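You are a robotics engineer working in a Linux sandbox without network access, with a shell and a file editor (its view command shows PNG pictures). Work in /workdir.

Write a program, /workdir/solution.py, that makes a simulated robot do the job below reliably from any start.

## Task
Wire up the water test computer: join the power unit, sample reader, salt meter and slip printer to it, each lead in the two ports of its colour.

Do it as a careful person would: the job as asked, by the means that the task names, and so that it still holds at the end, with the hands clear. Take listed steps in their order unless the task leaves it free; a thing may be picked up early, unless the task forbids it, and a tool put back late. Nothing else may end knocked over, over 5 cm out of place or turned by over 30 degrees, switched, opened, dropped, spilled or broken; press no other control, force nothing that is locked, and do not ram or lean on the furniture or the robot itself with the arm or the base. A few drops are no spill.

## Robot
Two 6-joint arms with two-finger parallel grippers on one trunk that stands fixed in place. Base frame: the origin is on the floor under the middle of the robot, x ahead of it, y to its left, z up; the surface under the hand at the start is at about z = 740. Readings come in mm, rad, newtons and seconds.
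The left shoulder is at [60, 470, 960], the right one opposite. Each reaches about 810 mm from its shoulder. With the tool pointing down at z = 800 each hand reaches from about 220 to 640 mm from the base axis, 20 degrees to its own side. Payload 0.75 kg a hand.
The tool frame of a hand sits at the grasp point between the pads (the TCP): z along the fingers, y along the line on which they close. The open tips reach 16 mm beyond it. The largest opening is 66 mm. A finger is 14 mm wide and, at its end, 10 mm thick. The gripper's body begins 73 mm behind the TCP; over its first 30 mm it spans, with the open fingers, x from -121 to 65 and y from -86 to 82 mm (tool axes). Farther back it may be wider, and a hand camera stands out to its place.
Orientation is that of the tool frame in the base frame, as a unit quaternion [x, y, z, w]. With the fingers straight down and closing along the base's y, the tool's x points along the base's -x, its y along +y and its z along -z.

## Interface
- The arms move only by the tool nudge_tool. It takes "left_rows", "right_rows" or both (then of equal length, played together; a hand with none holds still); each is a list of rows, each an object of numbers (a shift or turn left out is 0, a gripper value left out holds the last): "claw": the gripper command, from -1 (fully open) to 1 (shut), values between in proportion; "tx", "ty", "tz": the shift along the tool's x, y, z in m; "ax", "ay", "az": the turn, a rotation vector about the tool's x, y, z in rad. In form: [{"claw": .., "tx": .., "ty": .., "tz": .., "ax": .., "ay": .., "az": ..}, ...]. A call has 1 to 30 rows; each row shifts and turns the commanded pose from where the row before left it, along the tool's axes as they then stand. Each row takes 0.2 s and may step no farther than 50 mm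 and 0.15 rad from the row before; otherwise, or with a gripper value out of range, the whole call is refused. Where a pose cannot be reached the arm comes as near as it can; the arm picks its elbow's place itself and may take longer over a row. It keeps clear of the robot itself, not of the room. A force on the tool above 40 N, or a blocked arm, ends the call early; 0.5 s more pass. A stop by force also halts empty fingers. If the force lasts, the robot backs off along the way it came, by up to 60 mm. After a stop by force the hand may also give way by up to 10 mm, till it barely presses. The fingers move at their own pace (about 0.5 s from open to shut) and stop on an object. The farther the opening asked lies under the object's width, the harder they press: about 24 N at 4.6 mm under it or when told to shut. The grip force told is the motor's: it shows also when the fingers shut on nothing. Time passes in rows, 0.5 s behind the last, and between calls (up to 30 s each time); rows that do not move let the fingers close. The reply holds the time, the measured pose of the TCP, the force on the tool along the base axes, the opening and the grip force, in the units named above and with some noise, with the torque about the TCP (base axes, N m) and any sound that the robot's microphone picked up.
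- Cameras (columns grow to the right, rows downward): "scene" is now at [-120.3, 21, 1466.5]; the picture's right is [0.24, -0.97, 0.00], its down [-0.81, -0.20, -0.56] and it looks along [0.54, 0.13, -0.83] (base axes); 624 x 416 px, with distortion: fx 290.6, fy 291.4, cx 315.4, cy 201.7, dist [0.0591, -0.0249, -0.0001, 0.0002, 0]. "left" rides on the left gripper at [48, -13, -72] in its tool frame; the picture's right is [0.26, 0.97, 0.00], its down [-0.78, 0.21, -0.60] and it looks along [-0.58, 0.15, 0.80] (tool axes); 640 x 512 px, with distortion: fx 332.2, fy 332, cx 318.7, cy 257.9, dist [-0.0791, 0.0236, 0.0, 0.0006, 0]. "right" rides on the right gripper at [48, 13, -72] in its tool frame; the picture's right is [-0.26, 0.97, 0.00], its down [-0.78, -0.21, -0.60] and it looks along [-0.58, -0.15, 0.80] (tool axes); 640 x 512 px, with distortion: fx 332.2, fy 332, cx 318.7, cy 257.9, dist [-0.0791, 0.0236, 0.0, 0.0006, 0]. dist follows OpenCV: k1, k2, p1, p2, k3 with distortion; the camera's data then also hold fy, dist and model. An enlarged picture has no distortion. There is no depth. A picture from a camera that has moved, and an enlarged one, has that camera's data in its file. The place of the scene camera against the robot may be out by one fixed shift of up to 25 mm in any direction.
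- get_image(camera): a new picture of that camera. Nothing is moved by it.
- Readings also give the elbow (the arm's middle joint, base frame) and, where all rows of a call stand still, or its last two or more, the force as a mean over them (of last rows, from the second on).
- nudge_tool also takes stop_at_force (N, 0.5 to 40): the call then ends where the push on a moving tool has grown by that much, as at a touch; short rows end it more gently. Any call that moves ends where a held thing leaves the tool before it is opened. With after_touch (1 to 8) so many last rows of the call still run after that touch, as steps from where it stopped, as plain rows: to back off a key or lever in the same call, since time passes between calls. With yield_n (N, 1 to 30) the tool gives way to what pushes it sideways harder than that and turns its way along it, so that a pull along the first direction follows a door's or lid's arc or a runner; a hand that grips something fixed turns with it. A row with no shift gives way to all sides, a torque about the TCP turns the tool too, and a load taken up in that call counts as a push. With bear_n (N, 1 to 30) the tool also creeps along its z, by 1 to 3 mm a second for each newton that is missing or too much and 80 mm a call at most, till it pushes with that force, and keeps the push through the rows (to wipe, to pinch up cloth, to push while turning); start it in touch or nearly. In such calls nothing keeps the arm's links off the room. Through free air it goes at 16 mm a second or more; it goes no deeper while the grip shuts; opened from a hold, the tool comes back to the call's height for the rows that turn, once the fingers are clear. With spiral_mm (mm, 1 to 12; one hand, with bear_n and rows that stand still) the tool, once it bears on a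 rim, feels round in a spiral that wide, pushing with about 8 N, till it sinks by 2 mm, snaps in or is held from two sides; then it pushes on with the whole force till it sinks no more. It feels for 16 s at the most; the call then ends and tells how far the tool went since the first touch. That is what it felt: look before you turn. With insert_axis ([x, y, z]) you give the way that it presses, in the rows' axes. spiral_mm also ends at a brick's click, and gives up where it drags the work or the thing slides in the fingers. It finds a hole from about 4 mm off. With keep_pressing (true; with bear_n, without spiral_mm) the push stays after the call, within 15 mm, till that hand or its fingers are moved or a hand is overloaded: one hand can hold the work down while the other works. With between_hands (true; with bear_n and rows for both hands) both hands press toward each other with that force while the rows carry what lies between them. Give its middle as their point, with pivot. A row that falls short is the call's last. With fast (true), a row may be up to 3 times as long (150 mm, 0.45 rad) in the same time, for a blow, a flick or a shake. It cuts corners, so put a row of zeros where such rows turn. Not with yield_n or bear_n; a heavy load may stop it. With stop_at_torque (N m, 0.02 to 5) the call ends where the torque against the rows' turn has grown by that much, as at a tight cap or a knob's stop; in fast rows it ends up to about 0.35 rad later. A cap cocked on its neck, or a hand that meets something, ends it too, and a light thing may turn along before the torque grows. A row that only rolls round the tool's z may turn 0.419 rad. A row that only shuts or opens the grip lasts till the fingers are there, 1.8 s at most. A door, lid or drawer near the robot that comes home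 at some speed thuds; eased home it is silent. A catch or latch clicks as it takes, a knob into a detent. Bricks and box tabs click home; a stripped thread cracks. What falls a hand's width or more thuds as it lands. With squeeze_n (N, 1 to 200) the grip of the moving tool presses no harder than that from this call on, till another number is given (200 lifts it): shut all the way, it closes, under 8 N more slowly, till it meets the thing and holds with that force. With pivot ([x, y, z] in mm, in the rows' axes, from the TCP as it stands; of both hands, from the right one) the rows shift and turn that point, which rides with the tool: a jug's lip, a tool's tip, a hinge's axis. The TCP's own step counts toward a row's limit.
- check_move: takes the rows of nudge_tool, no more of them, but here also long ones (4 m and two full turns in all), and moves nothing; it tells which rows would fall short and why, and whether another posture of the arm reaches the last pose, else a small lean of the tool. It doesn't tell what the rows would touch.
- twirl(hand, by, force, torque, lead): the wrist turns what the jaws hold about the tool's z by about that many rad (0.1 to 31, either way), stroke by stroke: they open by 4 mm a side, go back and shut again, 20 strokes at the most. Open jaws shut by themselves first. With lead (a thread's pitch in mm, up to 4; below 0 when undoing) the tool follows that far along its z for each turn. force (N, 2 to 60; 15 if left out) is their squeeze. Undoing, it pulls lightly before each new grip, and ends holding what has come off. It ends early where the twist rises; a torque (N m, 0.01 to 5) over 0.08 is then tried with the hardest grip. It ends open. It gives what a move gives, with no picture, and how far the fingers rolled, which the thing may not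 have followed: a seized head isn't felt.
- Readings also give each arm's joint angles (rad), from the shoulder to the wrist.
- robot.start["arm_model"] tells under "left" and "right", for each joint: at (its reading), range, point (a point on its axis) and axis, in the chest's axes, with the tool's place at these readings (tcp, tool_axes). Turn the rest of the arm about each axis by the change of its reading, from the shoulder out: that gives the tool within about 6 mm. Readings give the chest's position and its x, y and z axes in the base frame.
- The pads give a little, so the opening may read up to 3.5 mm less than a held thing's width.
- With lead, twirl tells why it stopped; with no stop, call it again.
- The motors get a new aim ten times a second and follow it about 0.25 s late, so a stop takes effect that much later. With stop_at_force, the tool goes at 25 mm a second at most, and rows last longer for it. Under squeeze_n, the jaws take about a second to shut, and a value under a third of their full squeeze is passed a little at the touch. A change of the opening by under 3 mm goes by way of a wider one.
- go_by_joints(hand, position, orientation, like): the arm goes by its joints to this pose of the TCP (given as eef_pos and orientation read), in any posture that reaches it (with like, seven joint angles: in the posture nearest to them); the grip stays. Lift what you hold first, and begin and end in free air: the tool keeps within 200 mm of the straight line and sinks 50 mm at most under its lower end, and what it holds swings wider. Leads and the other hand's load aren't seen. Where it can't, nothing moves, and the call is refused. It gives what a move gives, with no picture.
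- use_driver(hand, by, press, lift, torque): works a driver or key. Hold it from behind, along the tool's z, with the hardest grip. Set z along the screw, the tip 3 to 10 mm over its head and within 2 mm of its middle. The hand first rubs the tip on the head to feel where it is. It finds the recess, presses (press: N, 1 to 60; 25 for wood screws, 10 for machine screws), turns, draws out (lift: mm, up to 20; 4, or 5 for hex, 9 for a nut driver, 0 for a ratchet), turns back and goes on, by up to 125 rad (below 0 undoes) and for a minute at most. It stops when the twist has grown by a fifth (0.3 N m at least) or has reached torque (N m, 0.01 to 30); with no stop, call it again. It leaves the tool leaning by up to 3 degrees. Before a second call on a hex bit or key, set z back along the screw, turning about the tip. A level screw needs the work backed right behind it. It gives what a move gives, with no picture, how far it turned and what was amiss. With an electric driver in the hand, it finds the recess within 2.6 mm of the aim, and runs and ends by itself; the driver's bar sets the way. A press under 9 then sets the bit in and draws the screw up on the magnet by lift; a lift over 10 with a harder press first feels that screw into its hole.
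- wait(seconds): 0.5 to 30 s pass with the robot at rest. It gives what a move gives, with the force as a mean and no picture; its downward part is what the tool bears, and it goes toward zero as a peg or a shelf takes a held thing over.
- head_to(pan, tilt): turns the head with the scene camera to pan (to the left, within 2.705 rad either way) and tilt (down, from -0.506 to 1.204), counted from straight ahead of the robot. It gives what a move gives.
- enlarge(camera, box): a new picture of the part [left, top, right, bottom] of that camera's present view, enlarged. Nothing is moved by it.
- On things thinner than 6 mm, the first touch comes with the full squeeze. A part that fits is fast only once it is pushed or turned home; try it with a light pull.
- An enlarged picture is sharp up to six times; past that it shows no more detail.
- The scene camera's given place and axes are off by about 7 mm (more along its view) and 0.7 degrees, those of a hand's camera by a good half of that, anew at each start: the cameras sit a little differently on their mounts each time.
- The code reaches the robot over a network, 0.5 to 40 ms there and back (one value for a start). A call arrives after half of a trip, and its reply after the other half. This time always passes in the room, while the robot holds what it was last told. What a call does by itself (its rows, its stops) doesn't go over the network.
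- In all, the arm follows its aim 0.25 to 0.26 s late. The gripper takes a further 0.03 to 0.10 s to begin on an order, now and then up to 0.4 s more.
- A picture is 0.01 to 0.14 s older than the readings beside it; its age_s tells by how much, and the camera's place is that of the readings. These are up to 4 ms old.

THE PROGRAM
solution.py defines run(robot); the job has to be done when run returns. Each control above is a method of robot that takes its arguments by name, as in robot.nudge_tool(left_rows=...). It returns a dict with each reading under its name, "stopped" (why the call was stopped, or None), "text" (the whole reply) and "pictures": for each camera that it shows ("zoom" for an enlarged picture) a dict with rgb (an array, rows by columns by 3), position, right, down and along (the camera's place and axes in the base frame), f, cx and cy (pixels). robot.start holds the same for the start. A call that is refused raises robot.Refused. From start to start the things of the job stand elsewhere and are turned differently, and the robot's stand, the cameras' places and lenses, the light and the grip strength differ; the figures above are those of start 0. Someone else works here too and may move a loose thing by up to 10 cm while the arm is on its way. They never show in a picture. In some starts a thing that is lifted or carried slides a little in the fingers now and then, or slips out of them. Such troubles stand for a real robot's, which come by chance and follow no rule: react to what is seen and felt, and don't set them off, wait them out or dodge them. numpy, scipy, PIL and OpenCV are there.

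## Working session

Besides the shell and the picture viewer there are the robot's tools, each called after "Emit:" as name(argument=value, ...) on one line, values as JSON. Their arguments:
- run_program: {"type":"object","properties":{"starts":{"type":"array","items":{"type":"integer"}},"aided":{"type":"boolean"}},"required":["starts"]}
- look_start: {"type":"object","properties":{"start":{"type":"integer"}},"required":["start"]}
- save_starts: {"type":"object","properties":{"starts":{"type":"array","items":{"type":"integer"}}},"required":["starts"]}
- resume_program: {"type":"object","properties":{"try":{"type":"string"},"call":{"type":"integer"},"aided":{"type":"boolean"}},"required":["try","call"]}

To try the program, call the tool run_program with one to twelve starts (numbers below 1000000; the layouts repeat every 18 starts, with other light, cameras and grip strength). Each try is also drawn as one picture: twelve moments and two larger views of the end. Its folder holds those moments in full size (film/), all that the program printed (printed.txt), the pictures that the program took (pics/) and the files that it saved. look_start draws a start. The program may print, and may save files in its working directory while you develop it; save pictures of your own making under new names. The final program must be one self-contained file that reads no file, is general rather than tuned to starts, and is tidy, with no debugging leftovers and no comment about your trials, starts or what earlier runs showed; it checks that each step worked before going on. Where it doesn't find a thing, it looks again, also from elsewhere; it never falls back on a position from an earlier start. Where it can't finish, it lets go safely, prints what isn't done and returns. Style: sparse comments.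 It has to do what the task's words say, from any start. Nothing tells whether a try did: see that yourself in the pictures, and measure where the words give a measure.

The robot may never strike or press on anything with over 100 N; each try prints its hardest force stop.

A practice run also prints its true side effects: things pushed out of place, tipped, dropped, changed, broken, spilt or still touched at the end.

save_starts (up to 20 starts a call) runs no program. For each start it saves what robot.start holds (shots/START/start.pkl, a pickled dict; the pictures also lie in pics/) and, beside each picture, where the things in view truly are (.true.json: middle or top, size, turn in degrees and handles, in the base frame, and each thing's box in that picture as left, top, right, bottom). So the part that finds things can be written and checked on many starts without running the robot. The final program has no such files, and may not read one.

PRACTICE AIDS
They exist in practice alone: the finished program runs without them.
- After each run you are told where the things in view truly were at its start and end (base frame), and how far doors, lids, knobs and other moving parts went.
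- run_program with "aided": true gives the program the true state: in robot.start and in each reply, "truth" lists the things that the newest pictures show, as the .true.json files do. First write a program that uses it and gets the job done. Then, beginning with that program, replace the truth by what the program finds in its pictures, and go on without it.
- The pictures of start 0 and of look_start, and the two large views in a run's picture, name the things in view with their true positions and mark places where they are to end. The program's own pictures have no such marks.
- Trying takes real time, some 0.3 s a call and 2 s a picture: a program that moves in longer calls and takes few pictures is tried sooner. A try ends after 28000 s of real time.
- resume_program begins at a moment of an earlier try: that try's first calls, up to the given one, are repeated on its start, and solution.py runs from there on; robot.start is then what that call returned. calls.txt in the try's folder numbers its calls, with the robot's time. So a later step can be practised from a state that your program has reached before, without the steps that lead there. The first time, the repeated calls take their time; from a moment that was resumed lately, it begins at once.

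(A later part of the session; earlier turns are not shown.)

View /workdir/v/m.png

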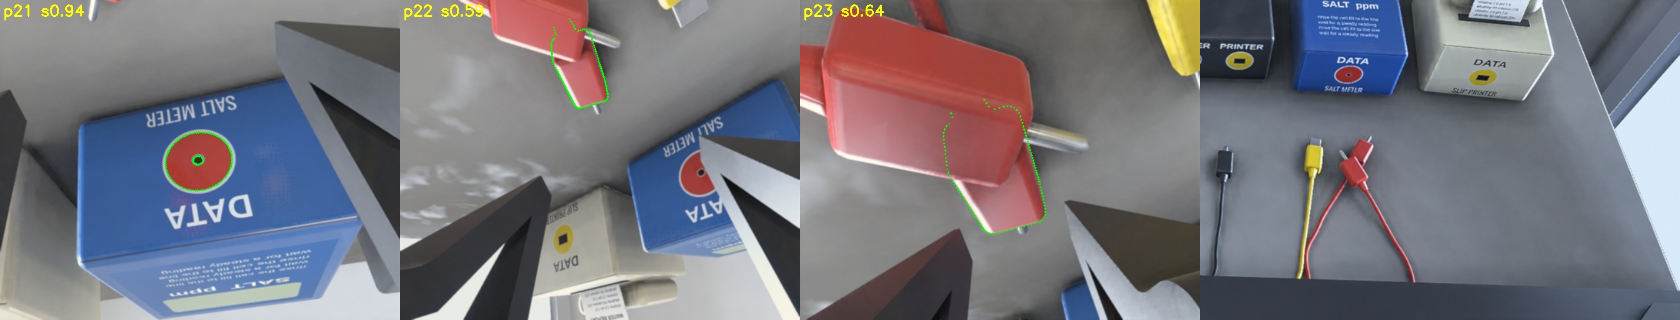

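```bash
cd /workdir && wc -l src/*.py && cat build.sh && cat src/a_geom.py
```

```text
  124 src/a_geom.py
  482 src/b_vision.py
  215 src/c_arm.py
  230 src/d_bench.py
  378 src/e_hands.py
  281 src/f_job.py
   92 src/z_debug.py
 1802 total
#!/bin/bash
cd /workdir; cat src/[a-y]_*.py src/z_debug.py > solution.py; python3 -m py_compile solution.py
"""Wires up the water test computer: eight plugs into the ports of their colours."""
import itertools

import cv2
import numpy as np
from scipy import ndimage
from scipy.spatial.transform import Rotation

TABLE = 740.0
DEVICES = {"black": "power unit", "blue": "sample reader", "red": "salt meter", "yellow": "slip printer"}
COLOURS = tuple(DEVICES)
DEVICE_TOP = {"black": 826, "blue": 843, "red": 820, "yellow": 870}
COMPUTER_TOP = 815
# The plate that the arms stand on.
PLATE_FRONT, PLATE_UNDERSIDE, PLATE_TOP = 181, 790, 850

# Plug frame: origin in the middle of the body, x toward the pin, z up.
BODY = np.array([15.0, 9.0, 7.5])
BODY_ROUND = 2.9
BOOT = ((-15.0, 4.87), (-25.0, 3.13))
PIN = {"black": (10.0, 2.3, 2.3), "red": (14.0, 1.8, 1.8), "blue": (9.0, 6.0, 2.3), "yellow": (13.0, 6.0, 4.0)}
FLAT_PINS = ("blue", "yellow")

# Port frame: origin in the middle of the hole's mouth, x into the device, z up.
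DISC = 15.0
PORT_HEIGHT = 40.0
HOLE = {"black": (3.2, 3.2), "red": (2.2, 2.2), "blue": (6.5, 2.8), "yellow": (6.5, 4.5)}

# Finger corners as (x, outward from the pad, z) in the tool frame: at the tip, and 40 mm behind it.
FINGER = np.array([[5, 0, 16], [-5, 0, 16], [5, 1.5, 16], [-5, 1.5, 16],
                   [12.8, 3.7, -24], [-19, 3.7, -24], [12.8, 19.5, -24], [-12.8, 19.5, -24]])
HAND = np.array([(x, y, z) for z, xs in ((-73, np.linspace(-121, 65, 13)), (-125, (-121, 75)))
                 for x in xs for y in (-86, -30, 30, 86)])

# Points round a lying plug that the fingers may pass, by (x, y, z) in its frame.
AROUND = np.stack(np.meshgrid(np.arange(-30, 40.0), np.arange(-14, 15), np.arange(0, 31, 5), indexing="ij"), -1)

# Points at a lead's height all over the table.
MAP_STEP = 1.5
MAP = np.stack(np.meshgrid(np.arange(100, 620, MAP_STEP), np.arange(-600, 660, MAP_STEP), [TABLE + 3], indexing="ij"), -1)[:, :, 0]


class Trouble(Exception):
    """A step did not work out."""


def pose(position=(0, 0, 0), axes=None):
    T = np.eye(4)
    T[:3, 3] = position
    if axes is not None:
        T[:3, :3] = axes
    return T


def turn(x=0.0, y=0.0, z=0.0):
    return pose(axes=Rotation.from_euler("xyz", [x, y, z], degrees=True).as_matrix())


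def shift(x=0.0, y=0.0, z=0.0):
    return pose((x, y, z))


def inv(T):
    return pose(-T[:3, :3].T @ T[:3, 3], T[:3, :3].T)


def apply(T, points):
    if T.ndim > 2:
        return points @ T[:, :3, :3].transpose(0, 2, 1) + T[:, None, :3, 3]
    return np.asarray(points, float) @ T[:3, :3].T + T[:3, 3]


def to_vector(T):
    return np.r_[T[:3, 3], Rotation.from_matrix(T[:3, :3]).as_rotvec()]


def from_vector(v):
    return pose(v[:3], Rotation.from_rotvec(v[3:]).as_matrix())


def heading(T):
    return np.degrees(np.arctan2(T[..., 1, 0], T[..., 0, 0]))


def wrap(degrees):
    return (degrees + 180) % 360 - 180


def unit(v):
    return v / np.maximum(np.linalg.norm(v, axis=-1, keepdims=True), 1e-9)


def hand_axes(yaw, tilt):
    """Fingers down, leaning forward by tilt toward the heading yaw."""
    return turn(z=yaw) @ turn(y=180 - tilt)


def ring(count):
    angles = np.arange(count) * 2 * np.pi / count
    return np.column_stack([np.cos(angles), np.sin(angles)])


def corners(half):
    return np.array(list(itertools.product((-1, 1), repeat=3))) * np.asarray(half, float)


def raised(T, height):
    return shift(z=height) @ T


def level(T):
    return pose(T[:3, 3]) @ turn(z=heading(T))


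def on_the_table(plug):
    return raised(plug, TABLE + BODY[2] - plug[2, 3])


def distance(a, b):
    return np.linalg.norm(a[..., :3, 3] - b[..., :3, 3], axis=-1)


def excess(x):
    return np.maximum(x, 0) ** 2
```

```bash
cd /workdir && cat src/b_vision.py
```

```text
class View:
    """An enlarged (undistorted) picture, white-balanced, with the camera's pose."""

    def __init__(self, picture, camera=None):
        self.f = picture["f"]
        self.centre = np.array([picture["cx"], picture["cy"]])
        self.given = pose(picture["position"], Rotation.from_matrix(
            np.column_stack([picture["right"], picture["down"], picture["along"]])).as_matrix())
        self.camera = self.given if camera is None else camera
        rgb = cv2.GaussianBlur(picture["rgb"].astype(np.float32), (0, 0), 1.0)
        sample = rgb[::4, ::4].reshape(-1, 3) + 1
        sample = sample[sample.mean(1) > np.percentile(sample.mean(1), 30)]
        chroma = np.log(sample[:, ::2] / sample[:, 1:2])
        cast = np.median(chroma, 0)
        for width in (0.3, 0.15, 0.1):
            near = np.linalg.norm(chroma - cast, axis=1) < width
            cast = np.median(chroma[near], 0) if near.any() else cast
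        self.rgb = rgb / np.exp([cast[0], 0, cast[1]]).astype(np.float32)
        self.grey = self.rgb.mean(2)
        bright = np.clip((rgb[..., :2].min(2) - 150) / 100, 0, 1) * ndimage.maximum_filter(rgb[..., :2].min(2) > 245, 5)
        self.glare = cv2.morphologyEx(bright, cv2.MORPH_TOPHAT, np.ones((25, 25)))
        self.size = np.array(self.grey.shape[::-1])
        self.hidden = np.zeros(self.grey.shape, np.uint8)

    def project(self, points):
        c = apply(inv(self.camera), points)
        return c[..., :2] / np.maximum(c[..., 2:], 1) * self.f + self.centre

    def scale(self, points):
        """Pixels per mm at these points."""
        return self.f / np.maximum(apply(inv(self.camera), points)[..., 2], 1)

    def ray(self, pixels):
        flat = (np.asarray(pixels, float) - self.centre) / self.f
        return np.concatenate([flat, np.ones_like(flat[..., :1])], -1) @ self.camera[:3, :3].T

    def at_height(self, pixels, z):
        ray, eye = self.ray(pixels), self.camera[:3, 3]
        return eye + ray * (z - eye[2]) / np.minimum(ray[..., 2:], -1e-3)

    def shows(self, pixels):
        inside = np.all((pixels > 3) & (pixels < self.size - 4), -1)
        return inside & (sample_at(self.hidden, pixels) == 0)

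    def hide_plate(self, margin):
        eye = self.camera[:3, 3]
        edge = max(PLATE_FRONT + (PLATE_FRONT - eye[0]) * (z - TABLE) / (eye[2] - z) for z in (PLATE_TOP, PLATE_UNDERSIDE))
        pixels = np.moveaxis(np.indices(self.grey.shape)[::-1], 0, -1)
        self.hidden[self.at_height(pixels, TABLE)[..., 0] < edge + margin] = 255

    def hide_fingers(self, tool, width):
        for side in (-1, 1):
            c = finger(side, width)
            pixels = self.project(apply(tool, np.vstack([c[:4], c[:4] + 1.5 * (c[4:] - c[:4])])))
            cv2.fillConvexPoly(self.hidden, cv2.convexHull(pixels.astype(np.int32)), 255)
        margin = int(1.0 * self.scale(tool[:3, 3])) | 1
        self.hidden = cv2.dilate(self.hidden, np.ones((margin, margin), np.uint8))

    def hide_plug(self, T, colour):
        self.hidden[silhouette(self, T, colour)] = 255

    def bluish(self):
        """Black plastic is slightly blue, which shadows are not."""
        r, _, b = np.moveaxis(cv2.GaussianBlur(self.rgb, (0, 0), 1.0), -1, 0)
        return np.clip(np.log((b + 4) / (r + 4)), -0.05, 0.15)

    def tint(self, colour):
        """An image that is high on that colour and falls off at its edge."""
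        r, g, b = np.moveaxis(self.rgb, -1, 0)
        if colour == "black":
            return 250 * self.bluish() - 45 * np.log(self.grey + 4)
        if colour == "yellow":
            # Glare washes yellow out to white.
            plain = np.minimum(r, g) - b
            return np.maximum(plain, self.glare * cv2.dilate(plain, np.ones((25, 25))))
        return r - np.maximum(g, b) if colour == "red" else b - np.maximum(r, g) / 2 - r / 2

    def likeness(self, colour):
        """From 0 to 1, how much each pixel looks like a lead of that colour."""
        if colour != "black":
            return np.clip((self.tint(colour) / (self.rgb.max(2) + 15) - 0.12) / 0.2, 0, 1)
        scale = np.clip(self.scale(self.at_height(self.size / 2, TABLE)), 0.9, 6.8)
        span = int(6 * scale) | 1
        closed = lambda small: ndimage.grey_erosion(ndimage.grey_closing(np.pad(small, span), span)[span:-span, span:-span], 3)
        shade = 1 - self.grey / (coarsely(closed, self.grey) + 1)
        bluish = self.bluish()
        bluish += np.minimum(coarsely(closed, -bluish), 0)
        # Blue things tinge the table round them.
        tinged = coarsely(lambda small: ndimage.gaussian_filter(small, scale), self.likeness("blue"))
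        bluish = np.minimum(bluish, np.maximum(0.15 - 2 * tinged, 0.01))
        dull = np.clip((0.35 - np.ptp(self.rgb, axis=2) / (self.rgb.max(2) + 15)) / 0.1, 0, 1)
        return np.clip((np.maximum(shade, 0.22) + 4 * bluish - 0.46) / 0.16, 0, 1) * dull


def coarsely(work, image):
    """Does this work on the image at an eighth of its size."""
    small = cv2.resize(image, None, fx=0.125, fy=0.125, interpolation=cv2.INTER_AREA)
    return cv2.resize(work(small), image.shape[::-1], interpolation=cv2.INTER_LINEAR)


def sample_at(image, pixels):
    pixels = np.asarray(pixels)
    return ndimage.map_coordinates(image, [pixels[..., 1], pixels[..., 0]], order=1, mode="nearest")


def finger(side, width):
    return (FINGER + [0, width / 2, 0]) * [1, side, 1]


def fingers(width):
    return np.vstack([finger(side, width) for side in (-1, 1)])


def find_edges(image, pixels, normals, reach):
    """Offset along each normal to where the image falls most steeply, and by how much it falls."""
    steps = np.arange(-np.ceil(reach) - 2, np.ceil(reach) + 2.1, 0.5)
    profile = sample_at(image, pixels[:, None] + steps[None, :, None] * normals[:, None])
    fall, steps = profile[:, :-6] - profile[:, 6:], steps[3:-3]
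    best = np.argmax((fall * np.exp(-0.5 * (steps / (1.2 * reach)) ** 2))[:, 1:-1], 1) + 1
    rows = np.arange(len(best))
    for _ in range(3):
        climb = (fall[rows, best + 1] > fall[rows, best]).astype(int) - (fall[rows, best - 1] > fall[rows, best])
        best = np.clip(best + climb, 1, len(steps) - 2)
    a, b, c = (fall[rows, best + k] for k in (-1, 0, 1))
    peak = (b >= a) & (b >= c)
    return steps[best] + np.clip(0.25 * (c - a) / np.maximum(2 * b - a - c, 1e-6), -0.5, 0.5), b * peak


class Fit:
    """A pose moved till a model's outlines lie on the picture's edges.

    parts holds (view, image, outline); outline(view, pose) gives model points and their outward
    image normals. prior is the expected pose, spread its doubt in mm and degrees along its own axes.
    """

    def __init__(self, start, parts, spread, reaches=(3, 2, 1.2, 0.8, 0.5, 0.5), prior=None):
        prior = start if prior is None else prior
        pull = 1 / np.r_[spread[:3], np.radians(spread[3:])]
        self.pose, self.count, self.support, self.doubt = start, 0, 0.0, np.array(spread, float)
        for reach in reaches:
            slopes, gaps, weights = (np.concatenate(x) for x in zip(*(self.measure(*p, reach) for p in parts)))
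            if len(gaps) < 8:
                self.count, self.support = 0, 0.0
                return
            off, step = to_vector(inv(prior) @ self.pose), np.zeros(6)
            for tolerance in reach * np.array([0.6, 0.4, 0.3, 0.2, 0.2]):
                w = weights / (1 + ((gaps - slopes @ step) / tolerance) ** 2) ** 2 / (0.1 + 0.3 * reach) ** 2
                system = slopes.T @ (slopes * w[:, None]) + np.diag(pull ** 2)
                step = np.linalg.solve(system, slopes.T @ (w * gaps) - pull ** 2 * off)
            self.pose = self.pose @ from_vector(step)
        self.count = len(gaps)
        self.support = float(np.mean((weights > 0.25) * np.exp(-0.5 * ((gaps - slopes @ step) / 0.25) ** 2)))
        self.doubt = np.sqrt(np.diag(np.linalg.inv(system))) * np.repeat([1, np.degrees(1)], 3)

    def measure(self, view, image, outline, reach):
        points, normals = outline(view, self.pose)
        seen = view.shows(view.project(apply(self.pose, points)))
        points, normals = points[seen], normals[seen]
        if len(points) < 3:
            return np.zeros((0, 6)), np.zeros(0), np.zeros(0)
        pixels = view.project(apply(self.pose, points))
        scale = view.scale(apply(self.pose, points).mean(0))
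        offsets, strengths = find_edges(image, pixels, normals, max(reach * scale, 1.5))
        moved = [view.project(apply(self.pose @ from_vector(1e-4 * e), points)) - pixels for e in np.eye(6)]
        slopes = np.column_stack([np.sum(m * normals, 1) for m in moved]) / 1e-4
        weights = np.clip(strengths / max(0.5 * np.percentile(strengths, 70), 6), 0, 1) ** 2
        weights *= view.shows(pixels + offsets[:, None] * normals)
        return slopes / scale, offsets / scale, weights


def along_edges(view, T, edges, inside, spacing=1.0):
    """Points along straight model edges, with image normals that point away from the point inside."""
    points, normals = [], []
    for a, b in edges:
        count = max(1, int(round(np.linalg.norm(b - a) / spacing)))
        pa, pb, pc = view.project(apply(T, [a, b, inside]))
        normal = unit((pb - pa)[::-1] * [1, -1])
        points.append(a + (b - a) * (np.arange(count)[:, None] + 0.5) / count)
        normals.append(np.tile(normal * np.sign(normal @ (pa - pc)), (count, 1)))
    return np.vstack(points), np.vstack(normals)


def finger_outline(width):
    def outline(view, T):
        found = []
        for side in (-1, 1):
            c = finger(side, width)
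            edges = [(c[0], c[2]), (c[1], c[1] + 0.6 * (c[5] - c[1])), (c[2], c[2] + 0.6 * (c[6] - c[2]))]
            if side * inv(T)[1] @ view.camera[:, 3] < width / 2 - 3:
                edges.append((c[0], c[1]))
            found.append(along_edges(view, T, edges, c[[0, 1, 2, 5, 6]].mean(0)))
        return tuple(np.vstack(x) for x in zip(*found))
    return outline


def plug_solids(view, T, colour):
    """Point clouds whose hulls are the body, the boot, the lead's first stretch and the pin."""
    eye = unit(apply(inv(T), view.camera[:3, 3]))
    across = unit(np.cross(eye, [0.8, 0.6, 0]))
    ball = ring(12) @ np.array([across, np.cross(eye, across)]) * BODY_ROUND
    body = (corners(BODY - BODY_ROUND)[:, None] + ball).reshape(-1, 3)
    boot, lead = (np.vstack([np.column_stack([np.full(12, x), ring(12) * r]) for x, r in ends])
                  for ends in (BOOT, ((BOOT[1][0], 3.5), (-45, 4.0))))
    length, wide, high = PIN[colour]
    return body, boot, lead, corners((length / 2, wide, high)) + [BODY[0] + length / 2, 0, 0]


def silhouette(view, T, colour, parts=slice(None)):
    mask = np.zeros_like(view.hidden)
    for solid in plug_solids(view, T, colour)[parts]:
        outline = cv2.convexHull(view.project(apply(T, solid)).astype(np.int32))
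        cv2.fillConvexPoly(mask, outline, 1)
        cv2.polylines(mask, [outline], True, 1, int(1.6 * view.scale(T[:3, 3])) + 1)
    return mask > 0


def hull(pixels):
    return cv2.convexHull(pixels.astype(np.float32), returnPoints=False).ravel()


def plug_outline(colour):
    def outline(view, T):
        solids = plug_solids(view, T, colour)
        pixels = [view.project(apply(T, s)) for s in solids]
        orders = [hull(p) for p in pixels]
        margin = 0.6 * view.scale(T[:3, 3])
        from_front = apply(inv(T), view.camera[:3, 3])[0] > BODY[0]
        found = []
        for k in (0, 1):
            loop = solids[k][orders[k]]
            edges = [(a, b) for a, b in zip(loop, np.roll(loop, 1, 0)) if np.linalg.norm(a - b) > 0.5]
            points, normals = along_edges(view, T, edges, loop.mean(0))
            keep = np.ones(len(points), bool)
            for other in (1 - k, 2, 3)[:2 + from_front]:
                shape = pixels[other][orders[other]].astype(np.float32)
                keep &= [cv2.pointPolygonTest(shape, tuple(p), True) < -margin
                         for p in view.project(apply(T, points))]
            found.append((points[keep], normals[keep]))
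        return tuple(np.vstack(x) for x in zip(*found))
    return outline


def oval_outline(wide, high, count):
    def outline(view, T):
        points = np.column_stack([np.zeros(count), ring(count) * [wide, high]])
        pixels = view.project(apply(T, points))
        normals = unit((np.roll(pixels, 1, 0) - np.roll(pixels, -1, 0))[:, ::-1] * [1, -1])
        return points, normals * np.sign(np.sum(normals * (pixels - pixels.mean(0)), 1))[:, None]
    return outline


def hole_outline(colour):
    wide, high = HOLE[colour]
    if colour not in FLAT_PINS:
        return oval_outline(wide, high, 24)
    edges = [(np.array([0, -wide + 0.7, s * high]), np.array([0, wide - 0.7, s * high])) for s in (-1, 1)]
    edges += [(np.array([0, s * wide, -high + 0.7]), np.array([0, s * wide, high - 0.7])) for s in (-1, 1)]
    return lambda view, T: along_edges(view, T, edges, np.zeros(3), 0.5)


def slide(T, parts, offsets):
    """Of the pose shifted by each of these offsets, the one whose outlines meet the most edge."""
    score = np.zeros(len(offsets))
    for view, image, outline in parts:
        points, normals = outline(view, T)
        blur = max(0.4 * view.scale(T[:3, 3]), 1)
        soft = cv2.GaussianBlur(image, (0, 0), blur)
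        slopes = [cv2.Sobel(soft, cv2.CV_32F, *d, scale=blur / 8) for d in ((1, 0), (0, 1))]
        pixels = view.project(apply(T, points)[None] + offsets[:, None])
        seen = view.shows(pixels)
        gx, gy = (sample_at(s, pixels) for s in slopes)
        fall = -(gx * normals[:, 0] + gy * normals[:, 1])
        score += np.sum(seen * np.maximum(fall, 0) ** 3 / (gx ** 2 + gy ** 2 + 1) / (np.abs(fall) + 4), 1)
    return pose(offsets[np.argmax(score)]) @ T


def grid(*spans):
    """All offsets within (reach, step) along each axis."""
    axes = [np.arange(-int(reach / step), int(reach / step) + 1) * step for reach, step in spans]
    return np.stack(np.meshgrid(*axes), -1).reshape(-1, len(spans)).astype(float)


def fit_mount(shots):
    """The hand camera's true place in the tool frame, from (view, opening) pictures of the fingers."""
    parts = [(view, -view.grey, finger_outline(width)) for view, width in shots]
    start = slide(np.eye(4), parts, grid((14, 1.4), (14, 1.4), (14, 1.4)))
    fit = Fit(start, parts, (10, 10, 10, 0.5, 0.5, 0.5), (2, 1.5, 1, 0.6, 0.5, 0.5), np.eye(4))
    return inv(fit.pose) @ shots[0][0].camera, fit.support


def plug_template(view, T, colour, zoom):
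    """Weights round the plug's middle: positive on body, boot and lead, negative just outside."""
    size = int(44 * view.scale(T[:3, 3]) * zoom)
    middle = view.project(T[:3, 3])
    masks = np.zeros((5, 2 * size + 1, 2 * size + 1), np.uint8)
    core = corners((7, 1.3, 1.3)) + [BOOT[1][0] - 7, 0, 0]
    for mask, solid in zip(masks, (*plug_solids(view, T, colour), core)):
        pixels = (view.project(apply(T, solid)) - middle) * zoom + size
        cv2.fillConvexPoly(mask, cv2.convexHull(np.round(pixels * 8).astype(np.int32)), 1, shift=3)
    body, boot, lead, pin, core = masks > 0
    gap = cv2.distanceTransform((~(body | boot)).astype(np.uint8), cv2.DIST_L2, 3) * 44 / size
    rim = (gap > 1) & (gap < 6) & ~lead & ~(pin & (colour == "black"))
    parts = ((0.72, body), (0.16, boot & ~body), (0.12, core & ~body & ~boot), (-0.9, rim))
    return sum(weight * mask / max(mask.sum(), 1) for weight, mask in parts).astype(np.float32)


def search_plugs(view, colour, allowed, guess=None):
    """Lying plugs of this colour at allowed places, as (score, pose), the best first."""
    height = TABLE + BODY[2] if guess is None else guess[2, 3]
    scale = view.scale(view.at_height(view.size / 2, height) if guess is None else guess[:3, 3])
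    zoom = min(1.0, 1.2 / scale)
    small, unknown = (cv2.resize(image.astype(np.float32), None, fx=zoom, fy=zoom, interpolation=cv2.INTER_AREA)
                      for image in (view.likeness(colour) * (view.hidden == 0), view.hidden > 0))
    mass = cv2.GaussianBlur(small, (0, 0), 5 * scale * zoom)
    blob = mass - 0.6 * cv2.GaussianBlur(small, (0, 0), 16 * scale * zoom)
    peaks = np.argwhere((blob == ndimage.maximum_filter(blob, 11)) & (mass > 0.55))
    peaks = peaks[np.argsort(-blob[tuple(peaks.T)])][:, ::-1]
    places = view.at_height((peaks + 0.5) / zoom - 0.5, height)
    pad = int(150 * scale * zoom)
    padded = cv2.copyMakeBorder(small + 0.4 * unknown, pad, pad, pad, pad, cv2.BORDER_CONSTANT, value=0.4)

    def match(peak, place, yaw):
        template = plug_template(view, pose(place) @ turn(z=yaw), colour, zoom)
        play = 12
        low, high = peak + pad - len(template) // 2 - play, peak + pad + len(template) // 2 + play + 1
        scores = cv2.matchTemplate(padded[low[1]:high[1], low[0]:high[0]], template, cv2.TM_CCORR)
        _, score, _, at = cv2.minMaxLoc(scores)
        score -= 0.08 * (abs(wrap(yaw - (0 if guess is None else heading(guess)))) > 100)
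        return score, pose(view.at_height((peak + at - play + 0.5) / zoom - 0.5, height)) @ turn(z=yaw)

    found = []
    for peak, place in [c for c in zip(peaks, places) if allowed(c[1]) and view.scale(c[1]) < 2.4 * scale][:8]:
        rough = max((match(peak, place, yaw) for yaw in range(0, 360, 15)), key=lambda m: m[0])[1]
        found.append(max((match(peak, place, heading(rough) + d) for d in range(-9, 10, 3)), key=lambda m: m[0]))
    return distinct([f for f in found if f[0] > 0.4], 17)


def distinct(found, gap):
    kept = []
    for item in sorted(found, key=lambda f: -f[0]):
        if all(np.linalg.norm(item[1][:3, 3] - other[1][:3, 3]) > gap for other in kept):
            kept.append(item)
    return kept


def fit_plug(view, colour, guess, spread):
    """A lying plug. Its top face alone looks like a whole plug farther off, so a nearer start is tried too."""
    parts = [(view, view.tint(colour), plug_outline(colour))]
    nearer = pose(12 * unit(view.camera[:3, 3] - guess[:3, 3])) @ guess
    first, second = (Fit(start, parts, spread, (4, 3, 2, 1.2, 0.8, 0.5, 0.5)) for start in (guess, nearer))
    return second if second.support > first.support + 0.06 else first


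def fit_held(view, colour, guess, search=False):
    """The plug between the pads, where it can only have slid and pitched."""
    parts = [(view, view.tint(colour), plug_outline(colour))]
    spread, reaches = (3, 0.7, 3, 1, 4, 1), (3, 2, 1.2, 0.8, 0.5, 0.5)
    best = Fit(guess, parts, spread, reaches)
    if search and best.support < 0.75:
        offsets = grid((12, 1), (0, 1), (9, 1)) @ guess[:3, :3].T
        fits = [Fit(slide(guess @ turn(y=pitch), parts, offsets), parts, spread, reaches[1:]) for pitch in range(-30, 31, 10)]
        best = max([best] + fits, key=lambda fit: fit.support * min(fit.count, 50) - 18 * abs(to_vector(inv(guess) @ fit.pose)[4]))
    return best


def lead_shadow(view, colour, plug):
    """For each point of AROUND a lying plug, whether this view leaves room for a lead there."""
    whole, pin = (silhouette(view, plug, colour, parts) for parts in (slice(None), slice(3, None)))
    masks = [view.likeness(c) * ~(whole if c == colour else pin & (c == "black")) for c in COLOURS]
    image = np.pad(np.max([*masks, view.hidden > 0], 0), 1, constant_values=1)
    return sample_at(image, view.project(apply(plug, AROUND)) + 1)


def port_parts(view, colour):
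    pale = -view.rgb.min(2)
    hole = pale if colour in ("black", "blue", "red") else -view.grey
    return [(view, pale, oval_outline(DISC, DISC, 90)), (view, hole, hole_outline(colour))]


def disc_likeness(view, colour, white_share=15):
    if colour != "black":
        return view.likeness(colour)
    dull = np.ptp(view.rgb, axis=2) < 0.3 * (view.rgb.max(2) + 15)
    return np.clip(2.2 - 3 * view.grey / np.percentile(view.grey, 100 - white_share), 0, 1) * dull


def fit_port(view, colour, guess, reach, spread, least=30):
    parts = port_parts(view, colour)
    sight = unit(guess[:3, 3] - view.camera[:3, 3])
    across = unit(np.cross(sight, [0, 0, 1]))
    offsets = grid((reach, 2.5), (reach, 1.0), (reach, 1.0)) @ [sight, across, np.cross(sight, across)]
    start = slide(guess, [(view, parts[0][1], oval_outline(DISC, DISC, 36))], offsets)
    rough = Fit(start, parts[:1], spread, (1.5, 1, 0.7), guess)
    fit = Fit(rough.pose, parts, spread, (0.8, 0.6, 0.5, 0.5), guess)
    within = view.project(apply(fit.pose, np.column_stack([np.zeros(48), ring(48) * 11])))
    within = within[view.shows(within)]
    if fit.count < least or len(within) < 8 or np.mean(sample_at(disc_likeness(view, colour, 0.5), within)) < 0.5:
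        fit.support = 0.0
    return fit


def search_ports(view, colour):
    """Free ports of this colour on upright faces toward the robot, as (score, pose)."""
    height = TABLE + PORT_HEIGHT
    pale = view.rgb.min(2)
    inside = disc_likeness(view, colour)
    middle = view.at_height(view.size / 2, height)
    half = int(18 * view.scale(middle))

    def band(radius):
        mask = np.zeros((2 * half + 1, 2 * half + 1), np.float32)
        pixels = view.project(middle + np.column_stack([np.zeros(48), ring(48) * radius])) - view.project(middle)
        np.add.at(mask, tuple(np.clip(np.round(pixels + half).astype(int), 0, 2 * half).T[::-1]), 1 / 48)
        return mask

    response = cv2.filter2D(pale, -1, band(DISC + 0.7) - band(DISC - 3.5)) * cv2.filter2D(inside, -1, band(11))
    peaks = np.argwhere((response == ndimage.maximum_filter(response, half)) & (response > 5))
    found = []
    for peak in sorted(peaks, key=lambda p: -response[tuple(p)])[:8]:
        guess = pose(view.at_height(peak[::-1], height))
        fit = Fit(guess, [(view, -pale, oval_outline(DISC - 0.4, DISC - 0.4, 48))], (25, 25, 25, 1, 1, 7), (3, 2, 1.5))
        points = np.column_stack([np.zeros(48), ring(48)])
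        rim, within = (view.project(apply(fit.pose, points * r)) for r in (DISC + 0.6, DISC - 3.5))
        step = sample_at(pale, rim) - sample_at(pale, within)
        score = np.mean((step > max(0.35 * np.median(step), 12)) * sample_at(inside, within) * view.shows(rim))
        if score > 0.6:
            found.append((score + 0.2 * fit.support, pose(view.at_height(view.project(fit.pose[:3, 3]), height))))
    return found


def table_map(view, image):
    """The image as seen from straight above, on the points of MAP."""
    return cv2.remap((image * (view.hidden == 0)).astype(np.float32), view.project(MAP).astype(np.float32), None,
                     cv2.INTER_LINEAR)


def map_distance(mask):
    return ndimage.distance_transform_edt(~mask) * MAP_STEP


def search_gaps(view, colour, over, allowed):
    """Where the lead of this colour is broken by the lead of another that lies over it."""
    tint, grey = table_map(view, view.tint(colour)), table_map(view, view.grey)
    masks = {c: table_map(view, view.likeness(c)) > 0.6 for c in COLOURS[1:] if c != over}
    labels, count = ndimage.label(masks.pop(colour) & (tint > 0.5 * ndimage.maximum_filter(tint, 9)), np.ones((3, 3)))
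    pieces = [map_distance(labels == k) for k in range(1, count + 1) if np.sum(labels == k) > 12]
    clear = (map_distance(np.any([grey < 1, *masks.values()], 0)) > 4) & (grey < 0.75 * ndimage.maximum_filter(grey, 9)) & allowed(MAP)
    spans = [np.maximum(a, b) + 100 * ~clear for a, b in itertools.combinations(pieces, 2)]
    return [MAP.reshape(-1, 3)[span.argmin()] for span in spans if span.min() < 8]


def search_crossings(view, bright, dark, allowed):
    """Where these two leads cross: round such a place their colours take turns."""
    masks = {colour: table_map(view, view.likeness(colour)) > 0.6 for colour in COLOURS[1:]}
    grey = table_map(view, view.grey)
    masks["black"] = (grey < 0.68 * ndimage.grey_closing(grey, 7)) & (map_distance(np.any([grey < 1, *masks.values()], 0)) > 3.5)
    cells = np.argwhere((map_distance(masks[bright]) < 3) & (map_distance(masks[dark]) < 16) & allowed(MAP))
    signs, votes = masks[bright] * 1.0 - masks[dark], np.zeros(MAP.shape[:2])
    for cell, radius in itertools.product(cells, (11, 15, 19, 24, 30, 36)):
        around = sample_at(signs, cell[::-1] + ring(150) * radius / MAP_STEP)
        around = around[np.abs(around) > 0.5] > 0
        votes[tuple(cell)] += np.sum(around != np.roll(around, 1)) == 4
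    labels, count = ndimage.label(ndimage.binary_dilation(votes >= 3, iterations=5))
    spots = [votes * (labels == k) for k in range(1, count + 1)]
    return [MAP[spot == spot.max()].mean(0) for spot in spots if np.sum(spot >= 3) > 5]


def fit_seated(view, colour, guess, reach):
    """A port with a plug in it: the fits of the port's rim and of the plug."""
    hidden = view.hidden.copy()
    rim = [(view, -view.rgb.min(2), oval_outline(DISC - 0.2, DISC - 0.2, 72))]
    sight = unit(guess[:3, 3] - view.camera[:3, 3])
    across = unit(np.cross(sight, [0, 0, 1]))
    place = slide(guess, rim, grid((reach, 0.7), (reach, 0.7)) @ [across, np.cross(sight, across)])
    view.hide_plug(place @ shift(-BODY[0]), colour)
    port = Fit(place, rim, (6, 6, 6, 1, 1, 3), (1.5, 1, 0.8))
    view.hidden = hidden
    parts = [(view, view.tint(colour), plug_outline(colour))]
    place = slide(port.pose @ shift(-BODY[0] - 5), parts, grid((7, 0.5), (2, 0.5)) @ port.pose[:3, :2].T)
    return port, Fit(place, parts, (5, 0.7, 0.2, 1, 0.5, 4), (1.5, 1, 0.8))
```

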